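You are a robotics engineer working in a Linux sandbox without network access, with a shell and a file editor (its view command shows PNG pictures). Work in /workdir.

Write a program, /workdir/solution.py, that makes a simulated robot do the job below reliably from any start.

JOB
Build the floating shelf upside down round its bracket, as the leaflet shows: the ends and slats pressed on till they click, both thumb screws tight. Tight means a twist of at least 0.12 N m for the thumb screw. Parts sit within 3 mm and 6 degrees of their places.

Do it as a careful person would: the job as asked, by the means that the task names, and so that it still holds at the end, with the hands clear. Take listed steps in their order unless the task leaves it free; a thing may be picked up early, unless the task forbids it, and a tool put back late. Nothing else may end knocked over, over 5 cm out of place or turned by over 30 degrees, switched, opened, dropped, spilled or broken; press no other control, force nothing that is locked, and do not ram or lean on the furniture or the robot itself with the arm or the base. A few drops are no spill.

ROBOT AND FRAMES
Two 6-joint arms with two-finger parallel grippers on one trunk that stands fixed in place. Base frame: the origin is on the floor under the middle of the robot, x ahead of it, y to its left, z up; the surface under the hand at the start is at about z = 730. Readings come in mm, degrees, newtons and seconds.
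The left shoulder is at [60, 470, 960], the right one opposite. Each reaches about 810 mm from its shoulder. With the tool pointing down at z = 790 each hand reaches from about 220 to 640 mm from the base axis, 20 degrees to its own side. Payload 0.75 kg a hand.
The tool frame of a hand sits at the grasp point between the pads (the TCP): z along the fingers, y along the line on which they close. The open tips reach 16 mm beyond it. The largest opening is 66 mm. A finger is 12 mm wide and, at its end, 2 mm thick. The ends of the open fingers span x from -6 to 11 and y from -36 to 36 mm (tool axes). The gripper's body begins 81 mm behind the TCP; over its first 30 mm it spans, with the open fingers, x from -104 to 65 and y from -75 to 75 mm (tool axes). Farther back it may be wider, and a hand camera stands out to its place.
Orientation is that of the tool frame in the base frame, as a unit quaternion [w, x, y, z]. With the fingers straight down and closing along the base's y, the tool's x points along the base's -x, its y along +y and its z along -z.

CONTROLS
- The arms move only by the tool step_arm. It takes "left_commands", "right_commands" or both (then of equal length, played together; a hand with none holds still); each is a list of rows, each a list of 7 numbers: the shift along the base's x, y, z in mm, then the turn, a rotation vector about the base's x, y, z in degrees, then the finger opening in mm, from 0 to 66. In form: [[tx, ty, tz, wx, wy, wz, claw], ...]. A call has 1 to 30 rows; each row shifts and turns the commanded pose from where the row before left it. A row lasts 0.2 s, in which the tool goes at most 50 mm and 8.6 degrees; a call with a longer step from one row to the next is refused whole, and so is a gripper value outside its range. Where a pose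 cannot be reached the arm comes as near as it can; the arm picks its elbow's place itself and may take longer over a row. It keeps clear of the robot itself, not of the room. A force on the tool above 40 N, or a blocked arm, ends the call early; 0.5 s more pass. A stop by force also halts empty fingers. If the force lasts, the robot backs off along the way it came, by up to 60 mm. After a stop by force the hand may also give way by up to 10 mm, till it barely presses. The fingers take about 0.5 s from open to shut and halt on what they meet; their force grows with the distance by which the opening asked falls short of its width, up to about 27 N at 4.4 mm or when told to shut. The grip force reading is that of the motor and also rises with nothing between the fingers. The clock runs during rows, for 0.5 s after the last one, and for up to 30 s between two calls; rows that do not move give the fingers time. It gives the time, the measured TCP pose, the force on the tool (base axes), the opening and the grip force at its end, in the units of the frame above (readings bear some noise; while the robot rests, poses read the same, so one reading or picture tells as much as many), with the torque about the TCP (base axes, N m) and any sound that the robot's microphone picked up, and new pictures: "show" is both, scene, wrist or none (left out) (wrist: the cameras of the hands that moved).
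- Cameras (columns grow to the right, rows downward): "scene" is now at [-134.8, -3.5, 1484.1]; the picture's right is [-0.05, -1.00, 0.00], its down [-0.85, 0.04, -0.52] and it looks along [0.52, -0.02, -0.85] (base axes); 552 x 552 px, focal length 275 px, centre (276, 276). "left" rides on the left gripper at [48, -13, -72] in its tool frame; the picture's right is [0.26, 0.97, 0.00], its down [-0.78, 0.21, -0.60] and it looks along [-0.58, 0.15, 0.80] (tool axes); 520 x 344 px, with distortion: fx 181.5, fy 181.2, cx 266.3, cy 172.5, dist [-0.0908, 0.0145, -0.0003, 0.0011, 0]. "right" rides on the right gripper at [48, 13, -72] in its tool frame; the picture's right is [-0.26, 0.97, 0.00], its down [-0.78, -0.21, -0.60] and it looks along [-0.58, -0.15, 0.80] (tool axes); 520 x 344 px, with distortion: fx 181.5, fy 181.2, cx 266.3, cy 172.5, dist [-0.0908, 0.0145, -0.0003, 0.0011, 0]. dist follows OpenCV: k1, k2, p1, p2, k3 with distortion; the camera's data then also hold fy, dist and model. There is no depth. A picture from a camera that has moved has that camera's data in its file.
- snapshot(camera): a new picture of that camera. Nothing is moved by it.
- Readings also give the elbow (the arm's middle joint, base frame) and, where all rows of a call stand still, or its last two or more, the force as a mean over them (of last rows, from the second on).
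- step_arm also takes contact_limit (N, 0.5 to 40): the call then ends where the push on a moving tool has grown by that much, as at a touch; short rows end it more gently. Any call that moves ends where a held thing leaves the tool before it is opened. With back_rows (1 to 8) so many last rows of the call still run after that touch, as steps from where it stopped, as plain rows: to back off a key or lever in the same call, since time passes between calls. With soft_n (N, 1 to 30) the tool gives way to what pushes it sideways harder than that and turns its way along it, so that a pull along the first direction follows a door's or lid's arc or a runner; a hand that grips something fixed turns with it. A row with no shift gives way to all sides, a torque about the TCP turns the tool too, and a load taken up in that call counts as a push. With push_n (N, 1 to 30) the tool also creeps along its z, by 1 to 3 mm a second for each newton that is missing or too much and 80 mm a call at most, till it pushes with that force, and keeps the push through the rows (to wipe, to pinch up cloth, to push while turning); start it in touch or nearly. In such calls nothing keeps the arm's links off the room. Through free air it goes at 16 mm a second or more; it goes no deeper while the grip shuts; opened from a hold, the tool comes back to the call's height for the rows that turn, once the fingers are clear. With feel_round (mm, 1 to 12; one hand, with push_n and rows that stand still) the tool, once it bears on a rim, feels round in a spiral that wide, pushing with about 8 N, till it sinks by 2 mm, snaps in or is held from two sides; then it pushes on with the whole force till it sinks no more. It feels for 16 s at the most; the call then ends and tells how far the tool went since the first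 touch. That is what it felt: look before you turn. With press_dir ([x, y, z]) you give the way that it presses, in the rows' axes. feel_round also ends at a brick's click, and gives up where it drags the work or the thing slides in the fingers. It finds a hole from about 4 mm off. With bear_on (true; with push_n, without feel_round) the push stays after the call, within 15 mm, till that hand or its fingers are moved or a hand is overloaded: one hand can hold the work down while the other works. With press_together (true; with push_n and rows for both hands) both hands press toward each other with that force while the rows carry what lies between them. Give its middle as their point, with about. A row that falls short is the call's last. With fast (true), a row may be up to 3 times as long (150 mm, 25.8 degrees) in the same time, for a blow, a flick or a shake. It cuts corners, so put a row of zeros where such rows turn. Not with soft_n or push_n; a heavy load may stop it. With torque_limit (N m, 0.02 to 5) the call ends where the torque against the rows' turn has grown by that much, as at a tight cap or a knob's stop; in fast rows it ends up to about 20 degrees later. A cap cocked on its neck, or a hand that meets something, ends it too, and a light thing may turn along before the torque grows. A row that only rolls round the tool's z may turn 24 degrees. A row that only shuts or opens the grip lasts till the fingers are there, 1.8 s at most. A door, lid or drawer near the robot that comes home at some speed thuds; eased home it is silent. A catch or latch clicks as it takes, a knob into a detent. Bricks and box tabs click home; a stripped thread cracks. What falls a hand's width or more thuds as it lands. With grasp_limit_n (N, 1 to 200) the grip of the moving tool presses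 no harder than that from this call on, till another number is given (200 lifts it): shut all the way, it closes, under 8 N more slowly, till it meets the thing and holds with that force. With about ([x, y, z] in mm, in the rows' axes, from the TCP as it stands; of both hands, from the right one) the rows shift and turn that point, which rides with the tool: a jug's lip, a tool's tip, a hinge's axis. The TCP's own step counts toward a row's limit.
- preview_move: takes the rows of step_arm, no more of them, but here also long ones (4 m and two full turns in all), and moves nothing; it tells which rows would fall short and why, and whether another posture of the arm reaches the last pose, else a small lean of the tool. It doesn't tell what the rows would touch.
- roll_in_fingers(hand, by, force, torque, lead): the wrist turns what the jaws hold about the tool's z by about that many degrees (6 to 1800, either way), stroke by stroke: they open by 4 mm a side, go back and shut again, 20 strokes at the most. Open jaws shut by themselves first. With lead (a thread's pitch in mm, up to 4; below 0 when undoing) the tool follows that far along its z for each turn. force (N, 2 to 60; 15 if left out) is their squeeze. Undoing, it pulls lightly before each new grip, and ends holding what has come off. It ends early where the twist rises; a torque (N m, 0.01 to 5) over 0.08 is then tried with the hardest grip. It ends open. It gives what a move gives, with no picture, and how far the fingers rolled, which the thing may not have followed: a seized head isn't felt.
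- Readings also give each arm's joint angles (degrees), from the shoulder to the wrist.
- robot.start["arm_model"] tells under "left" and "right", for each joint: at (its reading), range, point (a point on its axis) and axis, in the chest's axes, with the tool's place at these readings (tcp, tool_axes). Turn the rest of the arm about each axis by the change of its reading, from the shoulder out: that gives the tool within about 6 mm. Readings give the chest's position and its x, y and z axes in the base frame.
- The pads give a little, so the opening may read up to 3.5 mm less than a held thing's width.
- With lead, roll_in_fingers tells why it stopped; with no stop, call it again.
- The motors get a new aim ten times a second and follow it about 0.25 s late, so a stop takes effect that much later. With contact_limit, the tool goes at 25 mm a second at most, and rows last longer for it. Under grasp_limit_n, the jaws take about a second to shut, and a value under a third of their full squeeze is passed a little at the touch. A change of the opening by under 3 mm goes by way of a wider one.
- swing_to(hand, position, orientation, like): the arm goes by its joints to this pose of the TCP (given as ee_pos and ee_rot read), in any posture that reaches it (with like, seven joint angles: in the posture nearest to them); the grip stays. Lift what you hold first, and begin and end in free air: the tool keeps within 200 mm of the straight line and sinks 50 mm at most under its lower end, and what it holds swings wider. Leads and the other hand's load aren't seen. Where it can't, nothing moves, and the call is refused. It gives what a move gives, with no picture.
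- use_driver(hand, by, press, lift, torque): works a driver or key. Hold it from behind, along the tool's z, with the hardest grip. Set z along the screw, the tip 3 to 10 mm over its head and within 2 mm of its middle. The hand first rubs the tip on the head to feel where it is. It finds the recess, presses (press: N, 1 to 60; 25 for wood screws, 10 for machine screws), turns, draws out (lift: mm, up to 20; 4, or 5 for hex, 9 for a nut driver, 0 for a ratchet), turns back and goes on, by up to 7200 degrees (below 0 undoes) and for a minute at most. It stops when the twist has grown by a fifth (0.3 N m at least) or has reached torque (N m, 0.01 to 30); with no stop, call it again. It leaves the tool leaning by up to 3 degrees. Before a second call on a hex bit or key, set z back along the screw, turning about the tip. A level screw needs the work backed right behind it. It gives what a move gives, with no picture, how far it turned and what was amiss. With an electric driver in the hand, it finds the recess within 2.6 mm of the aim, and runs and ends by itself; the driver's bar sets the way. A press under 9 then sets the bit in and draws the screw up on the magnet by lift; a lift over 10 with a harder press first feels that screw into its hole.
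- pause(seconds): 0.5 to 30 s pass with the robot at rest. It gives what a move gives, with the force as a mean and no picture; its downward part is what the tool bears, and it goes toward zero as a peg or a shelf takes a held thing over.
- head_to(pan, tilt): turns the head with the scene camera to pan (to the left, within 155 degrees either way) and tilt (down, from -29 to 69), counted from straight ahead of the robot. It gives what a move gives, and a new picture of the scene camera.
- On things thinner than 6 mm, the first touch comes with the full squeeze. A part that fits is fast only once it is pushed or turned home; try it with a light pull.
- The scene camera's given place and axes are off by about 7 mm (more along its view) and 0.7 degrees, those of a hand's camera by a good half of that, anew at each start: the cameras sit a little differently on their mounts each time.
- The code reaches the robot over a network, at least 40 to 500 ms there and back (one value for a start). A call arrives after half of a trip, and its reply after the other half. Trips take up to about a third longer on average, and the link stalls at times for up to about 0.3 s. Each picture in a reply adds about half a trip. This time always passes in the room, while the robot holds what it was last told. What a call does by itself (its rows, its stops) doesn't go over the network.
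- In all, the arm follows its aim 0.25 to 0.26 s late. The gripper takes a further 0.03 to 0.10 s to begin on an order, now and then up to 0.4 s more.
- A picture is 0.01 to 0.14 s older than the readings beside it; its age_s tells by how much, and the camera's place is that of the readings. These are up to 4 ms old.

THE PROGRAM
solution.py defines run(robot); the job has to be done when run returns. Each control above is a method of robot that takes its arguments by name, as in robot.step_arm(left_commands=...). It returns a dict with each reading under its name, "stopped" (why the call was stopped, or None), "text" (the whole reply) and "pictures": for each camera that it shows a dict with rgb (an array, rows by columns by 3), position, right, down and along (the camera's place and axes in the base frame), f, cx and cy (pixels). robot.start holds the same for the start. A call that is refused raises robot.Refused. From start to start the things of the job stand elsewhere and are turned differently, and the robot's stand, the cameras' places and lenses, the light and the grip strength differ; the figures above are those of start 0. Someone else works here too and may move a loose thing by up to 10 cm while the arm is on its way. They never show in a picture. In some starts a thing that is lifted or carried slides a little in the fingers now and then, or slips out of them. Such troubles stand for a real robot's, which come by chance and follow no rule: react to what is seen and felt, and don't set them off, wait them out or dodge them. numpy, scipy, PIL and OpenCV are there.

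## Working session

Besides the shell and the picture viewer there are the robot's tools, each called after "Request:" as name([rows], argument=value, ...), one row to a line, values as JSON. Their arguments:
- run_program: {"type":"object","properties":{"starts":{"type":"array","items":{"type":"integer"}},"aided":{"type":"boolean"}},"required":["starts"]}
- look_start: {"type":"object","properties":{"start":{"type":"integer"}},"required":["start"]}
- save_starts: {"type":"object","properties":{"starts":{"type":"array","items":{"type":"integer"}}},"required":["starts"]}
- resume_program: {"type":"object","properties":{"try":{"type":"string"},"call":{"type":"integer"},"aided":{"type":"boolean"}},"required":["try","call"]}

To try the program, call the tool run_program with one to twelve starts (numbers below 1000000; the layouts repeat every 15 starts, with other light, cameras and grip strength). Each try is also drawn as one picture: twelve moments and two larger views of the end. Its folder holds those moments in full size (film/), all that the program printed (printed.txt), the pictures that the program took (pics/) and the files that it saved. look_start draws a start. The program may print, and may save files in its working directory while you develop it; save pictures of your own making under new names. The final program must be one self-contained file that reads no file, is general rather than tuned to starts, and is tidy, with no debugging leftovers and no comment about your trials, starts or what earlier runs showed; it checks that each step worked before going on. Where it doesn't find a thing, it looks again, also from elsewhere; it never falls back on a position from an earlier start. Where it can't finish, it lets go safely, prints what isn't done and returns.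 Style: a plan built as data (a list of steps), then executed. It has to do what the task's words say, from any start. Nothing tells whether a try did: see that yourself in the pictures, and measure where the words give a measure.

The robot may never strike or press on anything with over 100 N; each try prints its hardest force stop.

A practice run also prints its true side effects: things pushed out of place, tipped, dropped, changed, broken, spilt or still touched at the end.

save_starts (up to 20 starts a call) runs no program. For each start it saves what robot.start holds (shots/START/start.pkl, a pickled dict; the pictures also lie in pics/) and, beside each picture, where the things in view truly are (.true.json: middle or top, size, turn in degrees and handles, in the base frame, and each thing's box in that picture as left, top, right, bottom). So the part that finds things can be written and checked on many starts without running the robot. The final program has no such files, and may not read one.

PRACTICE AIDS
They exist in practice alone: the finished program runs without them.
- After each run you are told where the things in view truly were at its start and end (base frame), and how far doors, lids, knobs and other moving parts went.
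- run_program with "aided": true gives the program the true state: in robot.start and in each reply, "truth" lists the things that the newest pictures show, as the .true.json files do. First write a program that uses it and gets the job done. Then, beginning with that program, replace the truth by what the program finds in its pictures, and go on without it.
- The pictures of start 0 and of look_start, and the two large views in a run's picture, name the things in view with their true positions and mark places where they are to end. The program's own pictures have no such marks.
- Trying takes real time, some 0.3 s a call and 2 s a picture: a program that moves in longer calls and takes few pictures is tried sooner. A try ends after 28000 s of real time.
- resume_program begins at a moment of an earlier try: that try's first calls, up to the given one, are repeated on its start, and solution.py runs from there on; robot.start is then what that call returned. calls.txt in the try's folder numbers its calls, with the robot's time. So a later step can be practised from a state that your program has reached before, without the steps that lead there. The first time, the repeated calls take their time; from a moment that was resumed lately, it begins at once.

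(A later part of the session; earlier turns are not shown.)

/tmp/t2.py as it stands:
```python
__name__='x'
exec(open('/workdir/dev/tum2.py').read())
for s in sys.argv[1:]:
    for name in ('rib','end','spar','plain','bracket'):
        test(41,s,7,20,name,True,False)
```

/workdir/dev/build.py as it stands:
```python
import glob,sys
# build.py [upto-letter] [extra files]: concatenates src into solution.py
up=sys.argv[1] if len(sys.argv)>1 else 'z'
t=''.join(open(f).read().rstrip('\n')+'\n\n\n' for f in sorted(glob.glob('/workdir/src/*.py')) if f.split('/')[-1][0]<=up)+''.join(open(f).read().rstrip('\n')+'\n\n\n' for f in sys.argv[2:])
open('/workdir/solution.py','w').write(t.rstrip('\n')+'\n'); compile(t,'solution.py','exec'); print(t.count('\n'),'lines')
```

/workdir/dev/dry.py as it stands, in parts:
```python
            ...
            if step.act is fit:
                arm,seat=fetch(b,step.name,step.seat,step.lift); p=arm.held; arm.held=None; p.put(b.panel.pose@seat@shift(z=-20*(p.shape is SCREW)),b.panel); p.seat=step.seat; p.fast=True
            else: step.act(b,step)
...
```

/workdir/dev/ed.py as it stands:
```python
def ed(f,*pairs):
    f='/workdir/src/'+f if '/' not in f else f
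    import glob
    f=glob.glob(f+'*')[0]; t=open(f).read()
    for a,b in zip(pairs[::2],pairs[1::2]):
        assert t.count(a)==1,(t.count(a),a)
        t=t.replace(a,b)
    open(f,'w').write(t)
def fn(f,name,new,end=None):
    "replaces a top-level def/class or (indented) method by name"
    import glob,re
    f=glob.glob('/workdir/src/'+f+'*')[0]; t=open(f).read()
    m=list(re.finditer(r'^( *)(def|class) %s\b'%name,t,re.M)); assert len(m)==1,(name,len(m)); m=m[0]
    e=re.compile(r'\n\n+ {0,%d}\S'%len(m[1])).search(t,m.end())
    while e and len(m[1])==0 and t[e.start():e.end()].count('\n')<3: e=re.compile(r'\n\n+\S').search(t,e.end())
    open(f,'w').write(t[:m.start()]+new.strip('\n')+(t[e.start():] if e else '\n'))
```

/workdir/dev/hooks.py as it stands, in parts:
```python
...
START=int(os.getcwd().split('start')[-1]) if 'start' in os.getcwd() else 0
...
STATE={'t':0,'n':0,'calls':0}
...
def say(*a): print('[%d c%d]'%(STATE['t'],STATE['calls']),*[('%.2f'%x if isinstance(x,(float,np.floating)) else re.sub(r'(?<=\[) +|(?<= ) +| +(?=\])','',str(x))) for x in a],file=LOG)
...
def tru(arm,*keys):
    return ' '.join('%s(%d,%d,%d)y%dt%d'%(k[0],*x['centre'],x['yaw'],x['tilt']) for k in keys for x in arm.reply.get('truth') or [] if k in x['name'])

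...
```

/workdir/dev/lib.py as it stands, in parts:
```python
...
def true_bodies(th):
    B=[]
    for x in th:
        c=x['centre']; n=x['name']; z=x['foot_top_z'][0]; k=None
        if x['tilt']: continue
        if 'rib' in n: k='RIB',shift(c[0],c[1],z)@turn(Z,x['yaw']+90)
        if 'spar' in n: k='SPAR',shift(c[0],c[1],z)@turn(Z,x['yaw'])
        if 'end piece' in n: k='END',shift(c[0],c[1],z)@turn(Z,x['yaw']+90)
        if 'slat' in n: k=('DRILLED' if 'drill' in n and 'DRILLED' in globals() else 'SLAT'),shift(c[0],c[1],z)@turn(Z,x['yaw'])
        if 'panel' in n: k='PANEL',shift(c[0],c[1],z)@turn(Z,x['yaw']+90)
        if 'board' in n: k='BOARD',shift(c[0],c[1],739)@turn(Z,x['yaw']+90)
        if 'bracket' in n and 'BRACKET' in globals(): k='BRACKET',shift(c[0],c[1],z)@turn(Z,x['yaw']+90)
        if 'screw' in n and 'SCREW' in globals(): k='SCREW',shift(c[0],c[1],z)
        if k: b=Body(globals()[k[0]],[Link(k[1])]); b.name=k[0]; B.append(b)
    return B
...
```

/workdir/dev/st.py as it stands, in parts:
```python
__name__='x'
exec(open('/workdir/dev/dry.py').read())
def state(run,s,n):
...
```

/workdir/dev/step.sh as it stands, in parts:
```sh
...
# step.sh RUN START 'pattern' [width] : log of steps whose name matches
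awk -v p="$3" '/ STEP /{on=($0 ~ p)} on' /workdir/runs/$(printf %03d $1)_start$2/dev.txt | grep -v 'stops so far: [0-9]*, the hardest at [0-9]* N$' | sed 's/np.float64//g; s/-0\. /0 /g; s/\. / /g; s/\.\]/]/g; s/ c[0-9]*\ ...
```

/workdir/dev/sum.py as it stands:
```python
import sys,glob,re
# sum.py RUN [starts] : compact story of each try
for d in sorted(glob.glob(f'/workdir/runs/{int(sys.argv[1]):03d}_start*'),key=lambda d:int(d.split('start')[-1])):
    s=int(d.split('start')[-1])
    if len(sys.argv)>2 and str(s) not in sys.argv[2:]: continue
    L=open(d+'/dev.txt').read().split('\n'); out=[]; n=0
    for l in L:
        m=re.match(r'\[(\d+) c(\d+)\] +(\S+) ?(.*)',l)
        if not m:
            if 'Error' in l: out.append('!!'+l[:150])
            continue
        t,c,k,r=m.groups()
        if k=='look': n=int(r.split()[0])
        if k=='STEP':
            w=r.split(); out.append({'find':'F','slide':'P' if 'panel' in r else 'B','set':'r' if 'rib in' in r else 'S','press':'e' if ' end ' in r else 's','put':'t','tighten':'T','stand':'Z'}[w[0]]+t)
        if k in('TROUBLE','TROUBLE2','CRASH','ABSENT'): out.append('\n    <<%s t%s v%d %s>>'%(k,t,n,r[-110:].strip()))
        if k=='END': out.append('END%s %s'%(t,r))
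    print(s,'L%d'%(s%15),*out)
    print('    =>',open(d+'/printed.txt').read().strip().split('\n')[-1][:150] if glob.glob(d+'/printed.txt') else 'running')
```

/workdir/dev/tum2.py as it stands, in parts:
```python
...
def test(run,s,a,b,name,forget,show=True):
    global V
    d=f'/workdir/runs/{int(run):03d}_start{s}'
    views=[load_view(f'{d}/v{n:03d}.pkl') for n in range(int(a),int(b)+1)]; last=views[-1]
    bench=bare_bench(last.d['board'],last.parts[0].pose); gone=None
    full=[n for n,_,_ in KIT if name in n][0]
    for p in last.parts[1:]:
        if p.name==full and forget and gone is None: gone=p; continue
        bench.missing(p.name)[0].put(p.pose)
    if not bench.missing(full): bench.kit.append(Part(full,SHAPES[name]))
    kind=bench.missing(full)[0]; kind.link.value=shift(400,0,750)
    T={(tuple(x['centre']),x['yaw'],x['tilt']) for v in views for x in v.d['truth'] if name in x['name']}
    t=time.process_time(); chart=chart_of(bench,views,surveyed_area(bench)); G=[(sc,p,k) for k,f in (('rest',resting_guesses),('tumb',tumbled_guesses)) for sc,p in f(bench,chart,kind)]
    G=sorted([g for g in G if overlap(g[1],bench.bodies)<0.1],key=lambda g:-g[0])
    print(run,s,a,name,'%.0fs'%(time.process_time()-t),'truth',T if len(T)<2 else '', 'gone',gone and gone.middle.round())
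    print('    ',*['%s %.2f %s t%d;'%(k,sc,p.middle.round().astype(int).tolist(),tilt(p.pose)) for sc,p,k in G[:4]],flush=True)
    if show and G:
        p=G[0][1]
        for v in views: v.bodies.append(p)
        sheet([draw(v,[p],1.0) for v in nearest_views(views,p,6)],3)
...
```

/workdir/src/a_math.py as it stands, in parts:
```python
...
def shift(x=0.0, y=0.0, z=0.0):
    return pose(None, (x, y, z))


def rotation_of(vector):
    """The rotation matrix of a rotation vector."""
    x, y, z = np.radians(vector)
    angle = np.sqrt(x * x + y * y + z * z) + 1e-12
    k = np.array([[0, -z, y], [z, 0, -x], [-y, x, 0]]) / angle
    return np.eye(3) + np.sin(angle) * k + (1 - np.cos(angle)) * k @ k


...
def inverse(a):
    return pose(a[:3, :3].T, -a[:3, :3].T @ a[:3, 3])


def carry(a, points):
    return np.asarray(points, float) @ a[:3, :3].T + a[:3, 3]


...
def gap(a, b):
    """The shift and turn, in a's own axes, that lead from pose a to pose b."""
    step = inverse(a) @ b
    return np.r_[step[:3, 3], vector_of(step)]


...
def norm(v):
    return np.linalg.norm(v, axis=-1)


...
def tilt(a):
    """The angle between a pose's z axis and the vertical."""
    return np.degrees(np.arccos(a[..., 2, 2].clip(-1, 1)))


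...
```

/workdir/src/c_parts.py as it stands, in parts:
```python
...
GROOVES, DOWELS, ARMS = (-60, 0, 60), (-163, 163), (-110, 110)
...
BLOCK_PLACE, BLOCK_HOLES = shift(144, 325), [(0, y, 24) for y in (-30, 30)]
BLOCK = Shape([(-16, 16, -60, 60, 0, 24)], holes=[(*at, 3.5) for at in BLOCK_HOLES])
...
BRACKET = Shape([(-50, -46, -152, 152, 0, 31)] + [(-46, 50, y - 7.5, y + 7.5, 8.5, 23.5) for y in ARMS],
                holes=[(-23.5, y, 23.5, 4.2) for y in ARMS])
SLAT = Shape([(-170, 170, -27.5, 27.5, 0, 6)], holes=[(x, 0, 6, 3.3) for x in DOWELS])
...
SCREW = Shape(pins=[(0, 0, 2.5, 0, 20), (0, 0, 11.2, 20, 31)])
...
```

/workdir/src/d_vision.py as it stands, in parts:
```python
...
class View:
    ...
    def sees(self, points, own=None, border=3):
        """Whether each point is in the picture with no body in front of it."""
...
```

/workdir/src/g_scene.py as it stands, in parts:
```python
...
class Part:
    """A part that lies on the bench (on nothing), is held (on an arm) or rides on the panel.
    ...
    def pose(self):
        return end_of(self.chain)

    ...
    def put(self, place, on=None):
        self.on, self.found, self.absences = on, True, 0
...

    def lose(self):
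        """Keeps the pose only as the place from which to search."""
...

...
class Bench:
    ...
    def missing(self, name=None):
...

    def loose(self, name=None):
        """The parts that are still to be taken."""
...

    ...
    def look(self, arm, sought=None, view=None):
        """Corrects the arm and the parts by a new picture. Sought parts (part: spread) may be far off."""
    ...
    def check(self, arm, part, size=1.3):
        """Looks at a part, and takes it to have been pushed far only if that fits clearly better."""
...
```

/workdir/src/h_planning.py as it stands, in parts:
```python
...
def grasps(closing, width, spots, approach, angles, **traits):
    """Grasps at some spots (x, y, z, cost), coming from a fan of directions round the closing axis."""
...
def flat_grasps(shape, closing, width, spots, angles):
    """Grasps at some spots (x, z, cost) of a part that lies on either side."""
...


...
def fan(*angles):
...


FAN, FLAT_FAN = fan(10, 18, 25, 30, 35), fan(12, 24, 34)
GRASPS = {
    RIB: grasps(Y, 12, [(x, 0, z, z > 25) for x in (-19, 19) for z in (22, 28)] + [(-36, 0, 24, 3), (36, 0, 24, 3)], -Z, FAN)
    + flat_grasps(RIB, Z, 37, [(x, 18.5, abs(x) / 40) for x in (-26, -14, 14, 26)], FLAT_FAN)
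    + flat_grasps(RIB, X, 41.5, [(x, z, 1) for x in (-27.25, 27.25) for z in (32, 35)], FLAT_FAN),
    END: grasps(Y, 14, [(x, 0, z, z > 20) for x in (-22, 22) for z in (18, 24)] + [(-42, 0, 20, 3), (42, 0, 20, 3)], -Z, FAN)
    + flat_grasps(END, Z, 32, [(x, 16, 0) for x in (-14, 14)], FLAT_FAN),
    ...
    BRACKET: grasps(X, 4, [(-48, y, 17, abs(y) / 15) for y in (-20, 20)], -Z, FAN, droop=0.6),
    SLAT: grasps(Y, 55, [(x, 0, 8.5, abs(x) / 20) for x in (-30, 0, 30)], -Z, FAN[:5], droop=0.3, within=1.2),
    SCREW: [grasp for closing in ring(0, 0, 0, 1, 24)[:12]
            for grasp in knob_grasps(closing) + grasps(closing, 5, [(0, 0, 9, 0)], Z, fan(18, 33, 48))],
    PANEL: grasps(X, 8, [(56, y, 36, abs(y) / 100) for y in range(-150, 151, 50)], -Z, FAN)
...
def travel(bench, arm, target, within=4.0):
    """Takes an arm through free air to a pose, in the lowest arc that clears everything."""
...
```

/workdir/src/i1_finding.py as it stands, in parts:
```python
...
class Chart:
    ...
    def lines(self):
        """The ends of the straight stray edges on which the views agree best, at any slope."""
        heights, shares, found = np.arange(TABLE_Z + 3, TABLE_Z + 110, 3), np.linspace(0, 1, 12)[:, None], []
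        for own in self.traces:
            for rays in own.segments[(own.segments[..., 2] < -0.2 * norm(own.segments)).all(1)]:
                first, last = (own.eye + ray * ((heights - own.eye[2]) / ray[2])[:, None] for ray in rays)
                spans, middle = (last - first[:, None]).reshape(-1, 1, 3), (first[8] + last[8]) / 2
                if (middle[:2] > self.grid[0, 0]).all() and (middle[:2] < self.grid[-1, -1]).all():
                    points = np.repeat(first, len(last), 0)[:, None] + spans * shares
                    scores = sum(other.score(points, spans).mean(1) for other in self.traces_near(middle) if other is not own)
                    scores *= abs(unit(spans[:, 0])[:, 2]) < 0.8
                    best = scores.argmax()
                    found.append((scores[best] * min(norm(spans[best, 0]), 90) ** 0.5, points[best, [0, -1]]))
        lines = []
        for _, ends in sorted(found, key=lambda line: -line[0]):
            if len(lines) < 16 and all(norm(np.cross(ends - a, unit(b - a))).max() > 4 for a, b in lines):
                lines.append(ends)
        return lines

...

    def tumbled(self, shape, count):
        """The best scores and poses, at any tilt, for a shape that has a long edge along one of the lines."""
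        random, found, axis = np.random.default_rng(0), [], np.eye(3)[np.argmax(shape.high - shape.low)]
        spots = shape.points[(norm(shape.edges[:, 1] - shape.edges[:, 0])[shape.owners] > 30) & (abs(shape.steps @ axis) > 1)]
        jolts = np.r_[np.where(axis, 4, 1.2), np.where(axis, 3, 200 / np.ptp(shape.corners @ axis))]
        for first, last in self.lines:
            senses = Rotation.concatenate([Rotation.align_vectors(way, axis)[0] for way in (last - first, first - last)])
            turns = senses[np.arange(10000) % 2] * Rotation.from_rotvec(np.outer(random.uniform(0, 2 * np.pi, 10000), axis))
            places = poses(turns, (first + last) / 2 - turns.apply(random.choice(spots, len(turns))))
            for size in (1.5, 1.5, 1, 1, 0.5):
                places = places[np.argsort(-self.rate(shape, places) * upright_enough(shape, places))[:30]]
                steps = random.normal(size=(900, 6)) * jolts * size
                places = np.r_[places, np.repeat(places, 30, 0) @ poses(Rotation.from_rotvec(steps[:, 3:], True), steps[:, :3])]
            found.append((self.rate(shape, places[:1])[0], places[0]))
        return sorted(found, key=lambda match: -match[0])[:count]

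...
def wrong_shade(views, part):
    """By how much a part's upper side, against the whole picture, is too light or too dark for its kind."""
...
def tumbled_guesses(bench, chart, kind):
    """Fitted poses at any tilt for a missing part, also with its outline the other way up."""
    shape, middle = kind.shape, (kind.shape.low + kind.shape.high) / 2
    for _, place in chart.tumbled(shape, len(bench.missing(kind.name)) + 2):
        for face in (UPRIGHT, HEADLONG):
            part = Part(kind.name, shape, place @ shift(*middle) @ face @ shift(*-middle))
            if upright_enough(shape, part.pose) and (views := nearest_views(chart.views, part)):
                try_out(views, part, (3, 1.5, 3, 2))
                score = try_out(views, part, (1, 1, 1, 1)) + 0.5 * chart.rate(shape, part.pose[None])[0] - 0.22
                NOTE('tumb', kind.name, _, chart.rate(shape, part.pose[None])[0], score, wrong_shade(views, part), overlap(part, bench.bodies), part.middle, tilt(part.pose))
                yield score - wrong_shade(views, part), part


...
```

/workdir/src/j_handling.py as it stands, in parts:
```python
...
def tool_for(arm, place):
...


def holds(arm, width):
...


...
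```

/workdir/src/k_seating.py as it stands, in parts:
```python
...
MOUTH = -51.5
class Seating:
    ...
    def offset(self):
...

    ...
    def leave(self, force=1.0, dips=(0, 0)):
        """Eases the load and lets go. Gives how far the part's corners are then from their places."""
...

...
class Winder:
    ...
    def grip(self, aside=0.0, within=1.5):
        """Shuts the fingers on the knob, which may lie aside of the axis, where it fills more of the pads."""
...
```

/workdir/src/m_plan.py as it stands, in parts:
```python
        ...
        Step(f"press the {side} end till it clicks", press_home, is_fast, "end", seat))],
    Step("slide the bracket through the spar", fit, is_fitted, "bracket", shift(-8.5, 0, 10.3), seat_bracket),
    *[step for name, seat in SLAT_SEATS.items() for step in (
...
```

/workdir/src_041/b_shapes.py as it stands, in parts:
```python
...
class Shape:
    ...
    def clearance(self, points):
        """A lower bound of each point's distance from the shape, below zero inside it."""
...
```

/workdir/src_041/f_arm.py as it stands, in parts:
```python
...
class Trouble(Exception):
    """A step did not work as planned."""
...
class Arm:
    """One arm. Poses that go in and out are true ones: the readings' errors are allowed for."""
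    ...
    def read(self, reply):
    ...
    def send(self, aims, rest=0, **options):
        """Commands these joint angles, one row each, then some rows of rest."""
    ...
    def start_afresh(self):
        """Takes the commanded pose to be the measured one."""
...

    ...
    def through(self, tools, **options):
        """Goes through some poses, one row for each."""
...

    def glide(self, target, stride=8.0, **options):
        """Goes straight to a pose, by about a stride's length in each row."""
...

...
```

```bash
cd /workdir; cat > /tmp/e4.py <<'EOF'
exec(open('/workdir/dev/ed.py').read())
ed('i1','if len(lines) < 16 and all(','if len(lines) < 80 and all(','def tumbled(self, shape, count):','def tumbled(self, shape, lines, count):',
'''for a shape that has a long edge along one of the lines."""''','''for a shape that has a long edge along one of some lines."""''',
'for first, last in self.lines:','for first, last in lines:',
'''    for _, place in chart.tumbled(shape, len(bench.missing(kind.name)) + 2):
''','''    lines = [ends for ends in chart.lines if (abs(carry(inverse(bench.board.pose), ends.mean(0)) + 25 * X) < (210, 430, 99)).all()]
    for _, place in chart.tumbled(shape, lines[:20], len(bench.missing(kind.name)) + 2):
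''')
EOF
python /tmp/e4.py; sed -i "s/for name in ('rib','end','spar','plain','bracket')/for name in ('rib','end','spar','bracket')/" /tmp/t2.py; sed -i 's/for sc,p,k in G\[:4\]\]/for sc,p,k in [g for g in G if g[2]=="rest"][:2]+[g for g in G if g[2]=="tumb"][:4]]/' dev/tum2.py
export OMP_NUM_THREADS=1 OPENBLAS_NUM_THREADS=1; timeout 550 python /tmp/t2.py 32 37 42 > /tmp/o1 & timeout 550 python /tmp/t2.py 35 39 46 > /tmp/o2; wait; cat /tmp/o1 /tmp/o2 | sed 's/truth.*gone//' | paste - - | sed 's/, /,/g; s/  */ /g; s/rest /r/g; s/tumb /T/g' | cut -c1-230
```

```text
41 32 7 rib 19s [362. 278. 758.]	 r0.69 [362,279,758] t0; r0.55 [366,326,758] t0; T0.42 [366,327,759] t1; T0.42 [366,326,759] t177; T0.11 [671,435,751] t166; T0.03 [671,435,752] t14;
41 32 7 end 18s [509. 293. 757.]	 r0.77 [508,293,757] t0; r-0.06 [274,374,737] t89; T0.67 [508,293,759] t1; T0.67 [508,293,759] t2; T0.65 [508,293,755] t178; T0.64 [508,293,755] t178;
41 32 7 spar 21s [434. 229. 755.]	 r0.76 [434,229,755] t0; r0.44 [244,-91,746] t0; T0.01 [616,421,769] t17; T-0.04 [621,420,758] t2; T-0.09 [618,421,757] t173; T-0.11 [618,420,770] t162;
41 32 7 bracket 21s [361. 9. 754.]	 r0.76 [361,9,754] t0; r0.65 [360,9,751] t4; T0.11 [661,431,808] t91; T0.10 [661,429,808] t87; T0.10 [668,431,793] t93; T0.08 [671,430,787] t89;
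41 37 7 rib 17s [406. 287. 758.]	 r0.54 [406,287,758] t0; r0.13 [280,274,736] t89; T0.25 [668,-121,760] t49; T0.00 [668,-119,760] t131; T-0.05 [508,-512,740] t111;
41 37 7 end 17s [548. 168. 757.]	 r0.67 [549,168,757] t0; r0.14 [271,-162,737] t89; T0.63 [549,169,758] t0; T0.59 [549,169,753] t179; T0.29 [680,-190,760] t106; T0.29 [685,-190,760] t72;
41 37 7 spar 16s [475. 123. 755.]	 r0.71 [475,123,755] t0; r0.40 [523,123,755] t0; T0.13 [747,314,751] t23; T0.11 [750,313,752] t23; T-0.03 [757,312,754] t154; T-0.03 [492,-472,746] t145;
41 37 7 bracket 18s [374. -61. 754.]	 r0.59 [373,-61,754] t0; r0.53 [374,-61,751] t4; T0.06 [705,309,801] t71; T0.02 [451,-539,754] t2; T0.01 [451,-539,753] t2;
41 42 7 rib 15s [356. 211. 758.]	 r0.59 [356,210,758] t0; r0.47 [365,306,758] t0; T0.41 [366,306,758] t6; T0.34 [366,306,758] t172; T0.14 [619,-219,800] t72; T0.10 [621,-218,798] t106;
41 42 7 end 18s [502. 222. 757.]	 r0.59 [502,223,757] t0; r0.21 [509,228,746] t89; T0.50 [503,223,756] t2; T0.42 [502,223,753] t176;
41 42 7 spar 18s [460. 155. 755.]	 r0.57 [460,156,755] t0; r0.41 [238,-166,746] t0; T0.49 [461,154,755] t3; T0.49 [461,154,755] t3; T0.25 [461,154,755] t176; T0.25 [460,154,755] t176;
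41 42 7 bracket 16s [355. -58. 754.]	 r0.65 [355,-58,754] t0; r0.58 [355,-59,751] t4; T0.02 [481,356,791] t81; T0.01 [481,356,791] t96; T0.01 [610,360,786] t92; T0.00 [610,361,786] t86;
41 35 7 rib 17s [272. 66. 736.]	 r0.65 [276,65,736] t89; r0.54 [469,32,758] t0; T0.05 [613,87,756] t27; T-0.08 [613,90,755] t152;
41 35 7 end 17s [516. 275. 757.]	 r0.62 [516,275,757] t0; r0.12 [273,175,737] t89; T0.52 [516,275,759] t0; T0.52 [516,275,759] t1; T0.46 [516,275,756] t178; T0.45 [516,275,756] t178;
41 35 7 spar 18s [475. 206. 755.]	 r0.64 [475,206,755] t0; r0.35 [446,206,755] t0; T0.51 [475,206,755] t1; T0.37 [475,206,755] t178; T0.04 [609,-22,758] t148; T-0.08 [608,-15,758] t30;
41 35 7 bracket 17s [367. -5. 754.]	 r0.65 [367,-5,754] t0; r0.61 [366,-7,751] t4; T0.49 [367,-6,753] t0; T0.06 [660,419,788] t90; T0.04 [660,418,788] t88; T0.01 [574,251,851] t61;
41 39 7 rib 17s [308. 84. 758.]	 r0.72 [308,84,758] t0; r0.10 [227,268,736] t89; T0.32 [634,67,762] t145; T0.21 [634,67,763] t34; T-0.04 [604,245,751] t159; T-0.13 [610,267,750] t154;
41 39 7 end 17s [ 412. -145. 757.]	 r0.82 [412,-145,757] t0; r0.12 [222,260,737] t89; T0.66 [412,-145,754] t178; T0.66 [412,-145,754] t178; T0.64 [412,-146,758] t0; T0.63 [412,-146,758] t0;
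41 39 7 spar 16s [422. 113. 755.]	 r0.64 [422,113,755] t0; r0.42 [390,113,755] t0; T0.56 [421,113,756] t0; T0.45 [421,113,756] t0; T0.39 [421,113,756] t179; T0.27 [421,113,756] t178;
41 39 7 bracket 15s [ 320. -101. 754.]	 r0.80 [320,-101,754] t0; r0.68 [319,-102,751] t4; T0.54 [320,-101,754] t0; T0.54 [320,-101,754] t0; T0.54 [320,-101,754] t0;
41 46 7 rib 14s [408. 115. 758.]	 r0.62 [408,115,758] t0; r0.43 [316,365,758] t0; T0.44 [316,365,760] t178; T0.36 [316,365,759] t1; T0.13 [435,466,747] t98; T0.11 [435,466,749] t95;
41 46 7 end 14s [311. 327. 757.]	 r0.75 [310,327,757] t0; r0.11 [218,248,737] t89; T0.34 [309,365,758] t178; T0.19 [427,475,747] t175; T0.10 [427,475,752] t3; T0.04 [411,456,749] t162;
41 46 7 spar 17s [418. 263. 755.]	 r0.71 [418,263,755] t0; r0.40 [404,263,755] t0; T0.60 [418,263,756] t0; T0.42 [418,263,757] t179; T-0.02 [549,469,752] t5; T-0.03 [550,469,752] t5;
41 46 7 bracket 18s [316. 48. 754.]	 r0.82 [316,47,754] t0; r0.66 [316,47,755] t0; T0.12 [434,462,790] t89; T0.11 [435,464,790] t88; T0.08 [601,483,781] t88; T0.05 [601,483,781] t91;
```

```bash
cd /workdir; cat > /tmp/e5.py <<'EOF'
exec(open('/workdir/dev/ed.py').read())
fn('k_','seat_bracket','''
class Threading:
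    """Moves the held bracket by the tips of its arms. The first is the one that the hand's camera sees."""

    def __init__(self, job):
        self.job, self.arm = job, job.arm
        self.tips = np.array([(50, y, 16) for y in sorted(ARMS, key=lambda y: y * job.part.grasp.pose[1, 0])])

    @property
    def reach(self):
        """How far each tip is past the mouth of its window."""
        return carry(inverse(self.job.place) @ self.job.part.pose, self.tips)[:, 0] - 50 - MOUTH

    def tool(self, depth, y, z, lag=0.0, rise=0.0):
        """Has the first tip so deep in its window, the second behind and above it, and both a little low."""
        swing = np.degrees([rise, 0, lag]) / (self.tips[1] - self.tips[0])[1] + 2.5 * Y
        place = pose(rotation_of(swing), self.tips[0] + (MOUTH + depth, y, z)) @ shift(*-self.tips[0])
        return tool_for(self.arm, self.job.place @ place)

    def rub(self, depth, y, *rest):
        self.arm.through([self.tool(depth, y + side, *rest) for side in (0.7, -0.7, 0)], push=np.zeros(6))

    def goes_in(self, tip, tool):
        self.arm.glide(tool, 1.5, push=np.zeros(6))
        self.job.check()
        say('bracket', tip, self.reach, gap(self.job.place, self.job.part.pose), tru(self.arm, 'bracket', 'panel'))
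        return self.reach[tip] > 4

    def first_tip(self, y):
        """Rubs the first tip down the spar's face. Tells whether it has found its window."""
        self.arm.glide(self.tool(-9, y, 8, 9, 3), 4)
        self.job.check()
        self.arm.glide(self.tool(-4, y, 3, 9, 3), 3)
        self.job.bench.look(self.arm)
        for k in range(7):
            self.rub(min(k, 3) - 0.5, y, 2.5 - 0.8 * k, 9, 3)
        return self.goes_in(0, self.tool(8, y, -1, 9, 3))

    def second_tip(self, y, high, low):
        """Rubs the second tip down the spar's face, while the first stays in its window."""
        self.arm.glide(self.tool(8, y, -1, 11, high), 2, push=np.zeros(6))
        for k, rise in enumerate(np.arange(high, low, -0.8)):
            self.rub(10, y, -1, max(9 - k, 7), rise)
        self.rub(11, y, -1, 7, (high + low) / 2)
        return self.goes_in(1, self.tool(13, y, -1, 5, 0))


def seat_bracket(job):
    """Feels for the spar's windows with one tip after the other, and slides the bracket in."""
    arm, bracket = job.arm, Threading(job)
    travel(job.bench, arm, bracket.tool(-14, 0, 25, 9, 3), 8)
    job.check()
    try:
        if not any(bracket.first_tip(y) and (bracket.second_tip(y, 5, -3.5) or bracket.second_tip(-y, 8, -6.5))
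                   for y in (0, 1, -1, 0.5, 2, -2)):
            raise Trouble("the bracket's arms did not find the windows")
        for x in (-30, -20, -10, -3, 0, 0, 0, 0):
            if x or abs(job.offset[0]) > 0.7:
                arm.glide(bracket.tool(x - MOUTH, 0, -0.03 * (x - MOUTH)), 2)
                job.check()
                say('slide', x, gap(job.place, job.part.pose), tru(arm, 'bracket', 'panel'))
        if bracket.reach.min() + MOUTH < -3:
            raise Trouble("the bracket stuck on its way in")
    except Trouble:
        if holds(arm, job.part.grasp.width):
            arm.glide(bracket.tool(-12, 0, 0), 3)
        raise
    job.leave()
''')
ed('h_','Z, fan(18, 33, 48))],','Z, fan(18, 33, 48, 68, 90))],',
'''    SLAT: grasps(Y, 55, [(x, 0, 8.5, abs(x) / 20) for x in (-30, 0, 30)], -Z, FAN[:5], droop=0.3, within=1.2),
''','''    SLAT: grasps(Y, 55, [(x, 0, 8.5, abs(x) / 20) for x in (-30, 0, 30)], -Z, FAN[:5], droop=0.3, within=1.2)
    + flat_grasps(SLAT, Z, 6, [(x, 3, 0) for x in (-60, 60)], FLAT_FAN),
''')
ed('j_','''                continue
            raise Trouble(f"no hand''','''                continue
            for part in parts:
                part.lose()
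            raise Trouble(f"no hand''')
ed('i1','''                yield score - wrong_shade(views, part), part''','''                yield score - wrong_shade(views, part) - 0.04 * (tilt(part.pose) > 120), part''')
EOF
python /tmp/e5.py
cat >> dev/hooks.py <<'EOF'

# ---- practice only: starts 1000..1999 let parts fall on purpose
if 1000<=START<2000:
    _rng=np.random.default_rng(START); _take=take_hold; _follow=Arm.follow; DOOM={'n':0}
    def take_hold(arm,part,grasp,refuge):
        _take(arm,part,grasp,refuge)
        if part.name!='panel' and DOOM['n']<5 and _rng.random()<(0.45 if 'slat' in part.name or 'screw' in part.name or part.name in('bracket','spar') else 0.2): DOOM['t']=STATE['t']+_rng.uniform(1,13); DOOM['part']=part
        else: DOOM['part']=None
    def _doomed_follow(self,path,rest=0,push=None,**o):
        if self.held and self.held is DOOM.get('part') and STATE['t']+0.2*len(path)+0.5>DOOM['t']:
            DOOM['part']=None
            if push is None and not np.isnan(path).any():
                k=int(np.clip((DOOM['t']-STATE['t'])/0.2,1,len(path))); _follow(self,path[:k]); DOOM['n']+=1
                say('DROP',self.held.name,self.held.middle)
                self.grip(min(self.width+12,66)); self.send([],rest=3); self.grip(0); self.start_afresh()
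                raise Trouble('dropped on purpose')
        return _follow(self,path,rest,push,**o)
    Arm.follow=_doomed_follow
EOF
cat > /tmp/t3.py <<'EOF'
__name__='x'
exec(open('/workdir/dev/dry.py').read())
class J: pass
for g in GRASPS[BRACKET][:2]:
    j=J(); j.place=np.eye(4); j.part=Part('bracket',BRACKET); j.part.grasp=g; j.arm=J(); j.arm.held=j.part; j.part.link.value=inverse(g.pose)
    T=Threading(j); P=T.tool(8,0,-1,9,3)@inverse(g.pose); print(g.pose[:3,0],T.tips.tolist(),carry(P,T.tips)-T.tips-(MOUTH,0,0),carry(P,(-48,0,0)))
EOF
export OMP_NUM_THREADS=1 OPENBLAS_NUM_THREADS=1; python /tmp/t3.py; cat > /tmp/e6.py <<'EOF'
exec(open('/workdir/dev/ed.py').read())
ed('/workdir/dev/dry.py',"p.put(b.panel.pose@seat@shift(z=-20*(p.shape is SCREW)),b.panel)","p.put(b.panel.pose@seat@shift(z=-20*(p.shape is SCREW)),b.panel)")
EOF
(timeout 500 python dev/dry.py 0 1 2 3 4 5 6 7 > /tmp/o1 2>&1 &  timeout 500 python dev/dry.py 8 9 10 11 12 13 14 > /tmp/o2 2>&1; wait); cat /tmp/o1 /tmp/o2 | cut -c1-260
```

```text
[0. 1. 0.] [[50, -110, 16], [50, 110, 16]] [[ 8.    0.   -1.  ]
 [-0.93 -0.2   2.19]] [-96.49  -3.93   4.86]
[ 0. -1.  0.] [[50, 110, 16], [50, -110, 16]] [[ 8.    0.   -1.  ]
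 [-0.93  0.2   2.19]] [-96.49   3.93   4.86]
```

```bash
cd /workdir; cat > /tmp/e6.py <<'EOF'
exec(open('/workdir/dev/ed.py').read())
fn('m_','perched','''
def perched(bench):
    """The thumb screws that hang on the edge of their block, from where they may fall and roll out of reach."""
    necks = {part: carry(inverse(bench.block.pose) @ part.pose, [18 * Z]) for part in bench.loose("thumb screw")}
    return [part for part, neck in necks.items()
            if tilt(part.pose) < 30 and BLOCK.clearance(neck)[0] < 9 and norm((neck - BLOCK_HOLES)[:, :2]).min() > 6]
''')
EOF
python /tmp/e6.py; export OMP_NUM_THREADS=1 OPENBLAS_NUM_THREADS=1; (timeout 300 python dev/dry.py 0 1 2 3 4 5 6 7 > /tmp/o1 2>&1 &  timeout 300 python dev/dry.py 8 9 10 11 12 13 14 > /tmp/o2 2>&1; wait); cat /tmp/o1 /tmp/o2 | cut -c1-260
```

```text
0 28s t:L4>(144,295) DRAG5:3 r:L5>(-112,32) r:R1 r:L3 r:L1 s:L3 e:L5>(-112,0) e:R1 e:L1 b:R2 p:R2 d:R1 t:L5 t:L1
1 19s r:L2>(-112,0) t:L3>(144,295) DRAG-30:3 r:R1 r:L1 r:L1 s:L2 e:L5>(-112,16) e:R1 e:L1 b:L2 p:R4 d:R2 t:L2 t:L1
2 22s t:L3>(144,355) DRAG-30:8 r:L5>(-112,0) r:R1 r:L3 r:L1 s:L4 e:L5>(-112,0) e:R1 e:L1 b:R2 p:R4 d:R2 t:L7 t:L2
3 15s r:L2>(-112,0) DRAG-30:8 r:R1 r:L3 r:L1 s:L4 e:L5>(-112,16) e:R1 e:L1 b:R2 p:R4 d:R2 t:L6 t:L2
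4 39s e:L2>(-48,208) DRAG-30:8 r:L5>(-112,16) r:R1 r:L3 r:L1 PASSs:L23>(-16,304) s:L4 e:L4>(-112,16) e:R1 e:L1 b:R2 p:R4 d:R2 t:L6 t:L2
5 28s r:L2>(-112,272) DRAG-30:8 PASSr:L16>(-112,16) r:R1 r:L3 r:L1 s:L4 e:L5>(-112,0) e:R1 e:L1 b:R2 p:R4 d:R2 t:L6 t:L2
6 38s DRAG35:4 r:L5>(-112,32) r:R1 r:L5>(-112,32) r:R1 r:L2 s:L5 e:L6>(-112,16) e:R1 e:L1 b:R2 p:R3 d:R2 t:L5>(-16,144) t:R2 t:L1
7 42s b:R5>(-104,27) DRAG35:4 r:L5>(-112,48) r:R1 r:L6>(-112,32) r:R1 r:L2 s:L5 e:L5>(-112,48) e:R1 e:L1 b:R2 p:R3 d:R2 t:L6>(-16,144) t:R2 t:L8
8 50s t:L5>(144,355) t:L6>(144,295) DRAG-30:3 r:L5>(-96,176) r:R1 r:L5>(-112,176) r:R1 r:L5>(-160,304) r:R2 s:R5 e:L4>(-112,240) e:R1 e:L3 b:R2 p:R1 d:R1 t:L8>(-15,79) t:R1 t:L4
9 7s e:R2>(-112,-16) DRAG35:2 r:R2 r:L5 r:L2 s:L4 e:R1 e:L1 b:R2 p:R2 d:R1 t:L7 t:L2
10 58s b:R6>(-104,-27) DRAG-30:8 r:L5>(-112,0) r:R1 r:L3 r:L2 s:L4 e:L5>(-112,-16) e:R1 e:L1 b:R2 p:R4 d:R2 PASSt:R9 t:L1
11 65s DRAG35:2 r:L5>(-112,32) r:R1 r:L5 r:L2 s:L4 e:L5>(-160,240) e:R1 e:L1 b:R2 p:R2 d:R1 PASSt:R9 t:L2
12 20s DRAG5:6 r:L5>(-112,32) r:R1 r:L7 r:L2 s:L5 e:L5>(-112,0) e:R1 e:L1 b:R2 p:R4 d:R2 t:L7 t:L1
13 20s s:L5>(32,272) DRAG55:4 r:R1 r:L7 r:L2 s:L5 e:L6>(-96,192) e:R2 e:L1 b:R2 p:R4 d:R2 t:L7 t:L2
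14 32s t:L2>(144,295) e:L2>(32,304) t:L3>(144,355) DRAG5:3 PASSr:R16>(-112,16) r:R1 r:L3 r:L1 s:L3 e:L5>(-112,0) e:R1 e:L1 b:R2 p:R2 d:R1 t:L6 t:L1
```

```bash
cd /workdir; python dev/build.py z dev/hooks.py
```

```text
2777 lines
```

Request:
run_program(starts=[46,37], aided=true)

```text
start 46: the program ran to its end; ended at 1917 s after 1018 calls; force stops 0; side effects: none; picture: runs/042_start46/film.png
truly, at the start (base frame, mm): notched rib middle [415.0, 118.0, 757.0], turned 180.0 degrees; notched rib middle [324.0, 368.0, 757.0], turned -90.0 degrees; notched rib middle [305.0, 402.0, 757.0], turned -91.0 degrees; long spar middle [425.0, 265.0, 755.0], turned 0.0 degrees; wall bracket middle [323.0, 50.0, 754.0], turned -90.0 degrees; shelf end piece middle [318.0, 329.0, 758.0], turned -90.0 degrees; shelf end piece middle [465.0, 395.0, 758.0], turned -88.0 degrees; plain slat middle [425.0, -288.0, 754.0], turned 0.0 degrees; drilled slat middle [425.0, -198.0, 754.0], turned 0.0 degrees; thumb screw middle [414.0, 232.0, 754.0], turned 92.0 degrees; thumb screw middle [513.0, 439.0, 754.0], turned -55.0 degrees; floating shelf parts board middle [425.0, 50.0, 746.0], turned -90.0 degrees; shelf top panel middle [524.0, 50.0, 763.0], turned -90.0 degrees; floating shelf leaflet middle [752.0, 94.0, 863.0], turned -96.0 degrees
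truly, at the end (base frame, mm): long spar middle [441.0, 6.0, 765.0], turned 96.0 degrees; wall bracket middle [436.0, 6.0, 764.0], turned -84.0 degrees; shelf end piece middle [458.0, -156.0, 768.0], turned -84.0 degrees; plain slat middle [469.0, 9.0, 784.0], turned -84.0 degrees; drilled slat middle [413.0, 3.0, 784.0], turned 96.0 degrees; thumb screw middle [401.0, 113.0, 783.0], turned -16.0 degrees; thumb screw middle [424.0, -106.0, 783.0], turned -66.0 degrees; finial collar middle [520.0, -525.0, 735.0], turned -90.0 degrees; round foot middle [520.0, -445.0, 739.0], turned -90.0 degrees; ball bead middle [520.0, -615.0, 744.0], turned -90.0 degrees; spacer ring middle [520.0, -695.0, 734.0], turned -90.0 degrees; candle cup middle [610.0, -525.0, 747.0], turned -90.0 degrees; tapered stem middle [610.0, -445.0, 741.0], turned -90.0 degrees
Could not set the plain slat on its dowels: the plain slat is not seen in its place
Could not press the drilled slat till it clicks: the drilled slat did not click
The shelf is built, and both thumb screws are tight.

start 37: the program ran to its end; ended at 1696 s after 958 calls; force stops 0; side effects: none; picture: runs/042_start37/film.png
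truly, at the start (base frame, mm): notched rib middle [381.0, 175.0, 757.0], turned 118.0 degrees; notched rib middle [371.0, 240.0, 757.0], turned 89.0 degrees; notched rib middle [404.0, 278.0, 757.0], turned -92.0 degrees; long spar middle [475.0, 115.0, 755.0], turned 0.0 degrees; wall bracket middle [376.0, -70.0, 754.0], turned -93.0 degrees; shelf end piece middle [547.0, 161.0, 758.0], turned 86.0 degrees; shelf end piece middle [515.0, 245.0, 758.0], turned -88.0 degrees; plain slat middle [475.0, -438.0, 754.0], turned 0.0 degrees; drilled slat middle [475.0, -348.0, 754.0], turned 0.0 degrees; thumb screw middle [645.0, 294.0, 754.0], turned 131.0 degrees; floating shelf parts board middle [475.0, -100.0, 746.0], turned -90.0 degrees; shelf top panel middle [574.0, -100.0, 763.0], turned -90.0 degrees
truly, at the end (base frame, mm): wall bracket middle [503.0, -72.0, 764.0], turned -96.0 degrees; shelf end piece middle [520.0, 91.0, 768.0], turned 85.0 degrees; shelf end piece middle [490.0, -233.0, 768.0], turned -95.0 degrees; plain slat middle [533.0, -74.0, 784.0], turned -95.0 degrees; drilled slat middle [478.0, -69.0, 784.0], turned -95.0 degrees; thumb screw middle [488.0, 41.0, 789.0], turned 121.0 degrees; thumb screw middle [467.0, -178.0, 783.0], turned 92.0 degrees; round foot middle [570.0, -595.0, 739.0], turned -90.0 degrees; finial collar middle [570.0, -675.0, 735.0], turned -90.0 degrees; ball bead middle [570.0, -765.0, 744.0], turned -90.0 degrees
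Could not find the parts: not found: thumb screw
Could not set the left rib in its groove: the rib is not seen in its place
Could not slide the panel within reach of both hands: there is no other place for the spar
Could not slide the panel within reach of both hands: there is no other place for the spar
Could not set the drilled slat on its dowels: the right arm was stopped: stopped in row 9 (right hand): the held thing left the tool; the commanded pose is now the measured one
Could not set the drilled slat on its dowels: the right arm was stopped: stopped in row 17 (right hand): the held thing left the tool; the commanded pose is now the measured one
Could not tighten the left thumb screw: the left arm does not reach
Could not tighten the left thumb screw: the left arm does not reach
Could not tighten the left thumb screw: the left arm does not reach
Could not tighten the left thumb screw: the left arm does not reach
Could not tighten the left thumb screw: the left arm does not reach
Could not tighten the left thumb screw: the left arm does not reach
Not done: tighten the left thumb screw
```

```bash
cd /workdir; python dev/sum.py 42; grep -h -E ' (bracket [01]|block|width|ABSENT|screw \[)' runs/042_start*/dev.txt | grep -v ' look ' | sed 's/np.float64//g' | grep -v 'width' | cut -c1-170; grep -h ' width' runs/042_start*/dev.txt | awk '{printf "%s/%s ", $4,$5}'
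```

```text
37 L7 F0 F45 
    <<TROUBLE t176 v31 find the parts not found: thumb screw>> F188 P242 r317 r426 r529 
    <<TROUBLE t599 v103 set the left rib in its groove the rib is not seen in its place>> F616 P642 
    <<TROUBLE t690 v115 slide the panel within reach of both hands there is no other place for the spar>> P712 
    <<TROUBLE t712 v115 slide the panel within reach of both hands there is no other place for the spar>> r726 S773 S847 S958 B1004 S1087 s1136 S1162 
    <<TROUBLE t1186 v189 pped: stopped in row 9 (right hand): the held thing left the tool; the commanded pose is now the measured one>> F1198 S1216 
    <<TROUBLE t1245 v197 ped: stopped in row 17 (right hand): the held thing left the tool; the commanded pose is now the measured one>> F1253 S1269 s1325 t1351 T1463 t1595 T1663 
    <<TROUBLE t1663 v262 tighten the left thumb screw the left arm does not reach>> T1673 
    <<TROUBLE t1673 v262 tighten the left thumb screw the left arm does not reach>> T1678 
    <<TROUBLE t1678 v262 tighten the left thumb screw the left arm does not reach>> T1682 
    <<TROUBLE t1682 v262 tighten the left thumb screw the left arm does not reach>> T1686 
    <<TROUBLE t1686 v262 tighten the left thumb screw the left arm does not reach>> T1691 
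    <<TROUBLE t1691 v262 tighten the left thumb screw the left arm does not reach>> END1695 cpu 205.53
    => Not done: tighten the left thumb screw
46 L1 F0 F53 P178 
    <<ABSENT t263 v41 bracket>> F263 r284 r345 r402 S457 S525 S641 B745 S1068 
    <<TROUBLE t1129 v155 set the plain slat on its dowels the plain slat is not seen in its place>> F1141 S1166 s1225 S1251 s1318 
    <<TROUBLE t1373 v183 press the drilled slat till it clicks the drilled slat did not click>> S1383 s1456 t1479 T1533 t1692 T1755 END1917 cpu 170.50
    => The shelf is built, and both thumb screws are tight.
[81 c58] block [-1.04 0.26 0. 0. 0. -0.33] ((0.6071164544456619), 433)
[81 c58] found bracket 0.66 [374.27 -61.77 754.5] 0.00
[118 c64] screw [653.21 243.1 748.] [((0.63), 42, None), ((0.63), 39, None), ((0.64), 39, None), ((0.57), 13, None)]
[139 c71] screw [603.21 -546.9 802.] [((0.22), 136, None), ((0.24), 37, None), ((0.22), 116, None), ((0.23), 13, None)]
[160 c78] screw [658.21 -554.4 802.] [((0.33), 19, None), ((0.32), 25, None), ((0.29), 76, None), ((0.28), 76, None)]
[176 c84] screw [688.21 -214.4 760.] [((0.33), 36, None), ((0.28), 28, None), ((0.32), 105, None), ((0.31), 33, None)]
[224 c116] block [-0.85 0.27 0. 0. 0. -0.16] ((0.6385303419173171), 393)
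[242 c122] screw [648.21 300.6 766.] [((0.64), 5, None), ((0.64), 5, None), ((0.64), 6, None), ((0.63), 8, None)]
[1048 c576] bracket 0 [6.64 -1.26] [-49.42 -1.54 3.24 1.17 2.42 2.08] b(459,-63,765)y-95t2 p(517,-67,763)y-97t0
[1067 c591] bracket 1 [15.25 8.57] [-40.01 0.45 3.3 0.41 1.65 1.75] b(469,-61,766)y-95t1 p(517,-67,763)y-97t0
[1371 c761] at thumb screw [-0.37 0.66 0.05 -0.07 0.38 -0.02]
[1404 c785] FINAL thumb screw [-0.1 -0.02 2.04 -0.24 2.04 0.] high 2.43 ((0.8065663645016958), 41)
[1424 c795] at thumb screw [-0.66 -0.51 -0.29 -0.12 -0.29 0.06]
[1463 c822] FINAL thumb screw [-0.02 0.05 1.9 0.86 -1.01 0.] high 2.15 ((0.7046941271291408), 43)
[1629 c907] at thumb screw [0.21 -1.5 -2.38 0.08 -0.22 -0.16]
[1663 c932] FINAL thumb screw [0.1 0.05 0.78 -1.65 0.22 0.] high 1.09 ((0.7280658744686228), 43)
[96 c58] block [0.03 5.03 0. 0. 0. -0.2] ((0.7261184932095535), 391)
[96 c58] found bracket 0.73 [316.28 46.84 754.5] 0.00
[157 c71] screw [507.24 435.29 766.] [((0.72), 3, None), ((0.72), 3, None), ((0.72), 4, None), ((0.72), 3, None)]
[178 c78] screw [407.24 227.79 766.] [((0.73), 5, None), ((0.75), 5, None), ((0.72), 4, None), ((0.75), 5, None)]
[263 c122] ABSENT bracket
[284 c131] found bracket 0.76 [327.04 75.63 754.5] 0.00
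[745 c382] LEG bracket 1.99 left Stop [-48. 25. 26. 122. -122. 11.] [427.24 5.53 749.3] 0.63
[794 c410] bracket 0 [6.23 -2.59] [-50.28 2.38 1.99 -0.98 2.46 -2.32] b(385,11,767)y-91t2 p(443,10,763)y-89t0
[817 c425] bracket 1 [11.89 0.68] [-45.96 2.77 1.11 0.14 3.15 -2.92] b(391,9,766)y-91t3 p(445,9,763)y-89t0
[851 c448] bracket 1 [9.91 1.33] [-46.34 2.3 -0.65 0.01 1.89 -2.24] b(391,7,763)y-90t3 p(445,8,763)y-88t0
[871 c461] bracket 0 [5.46 -2.66] [-50.69 2.99 2.79 -0.78 2.39 -2.13] b(387,8,766)y-90t3 p(446,8,763)y-88t0
[893 c476] bracket 1 [11.19 1.11] [-45.99 2.73 1.72 0.06 2.66 -2.63] b(394,5,765)y-90t3 p(447,7,763)y-87t0
[928 c499] bracket 1 [9.35 0.49] [-47.22 2.29 -0. -0.06 2.62 -2.31] b(394,3,764)y-88t2 p(448,6,763)y-86t0
[947 c512] bracket 0 [6.11 0.1] [-49.15 1.05 2.19 -0.82 3. -1.59] b(393,2,766)y-87t3 p(449,6,763)y-86t0
[969 c527] bracket 1 [11.2 3.95] [-44.47 1.6 2.5 -0.14 2.16 -1.89] b(398,0,767)y-87t2 p(450,4,763)y-86t0
[1003 c550] bracket 1 [12.1 3.51] [-44.23 1.95 2.07 -0.17 2.17 -2.24] b(399,0,766)y-88t2 p(451,3,763)y-85t0
[1023 c563] bracket 0 [7.04 -1.6] [-49.47 1.43 2.44 -1.16 2.83 -2.28] b(394,-1,767)y-87t2 p(451,3,763)y-85t0
[1045 c578] bracket 1 [12.13 6.22] [-42.67 1.25 1.08 -0.22 1.35 -1.54] b(400,-1,765)y-87t1 p(451,3,763)y-85t0
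[1495 c809] at thumb screw [-0.95 -1.05 -0.52 0.45 -0.08 0.]
[1533 c833] FINAL thumb screw [-0.15 0.2 1.5 -0.91 0.04 -0.] high 1.68 ((0.8015506022892258), 46)
[1716 c914] at thumb screw [-0.65 0.55 0.39 0.05 0.04 0.14]
[1755 c938] FINAL thumb screw [-0.04 0.03 2.81 1.12 -1.78 0.] high 3.20 ((0.7584821587470839), 42)
3.50/32.10 7.60/31.30 10.70/31.60 10.80/32.30 10.80/31.70 10.80/31.60 10.70/32.10 10.80/32.10 11.00/31.90 11.20/31.60 12.50/31.80 12.80/31.70 12.80/31.70 3.50/31.70 54.80/31.70 54.70/31.70 54.40/31.90 54.50/32.10 21.30/32.00 21.40/32.20 21.00/32.10 10.70/33.20 7.70/33.10 11.00/33.00 10.90/32.50 11.00/32.70 10.80/33.00 12.80/33.30 12.50/33.50 3.50/33.30 12.90/32.90 3.80/32.50 54.80/32.80 54.50/33.40 54.60/33.30 54.30/32.80 21.10/33.10 21.10/33.10 
```

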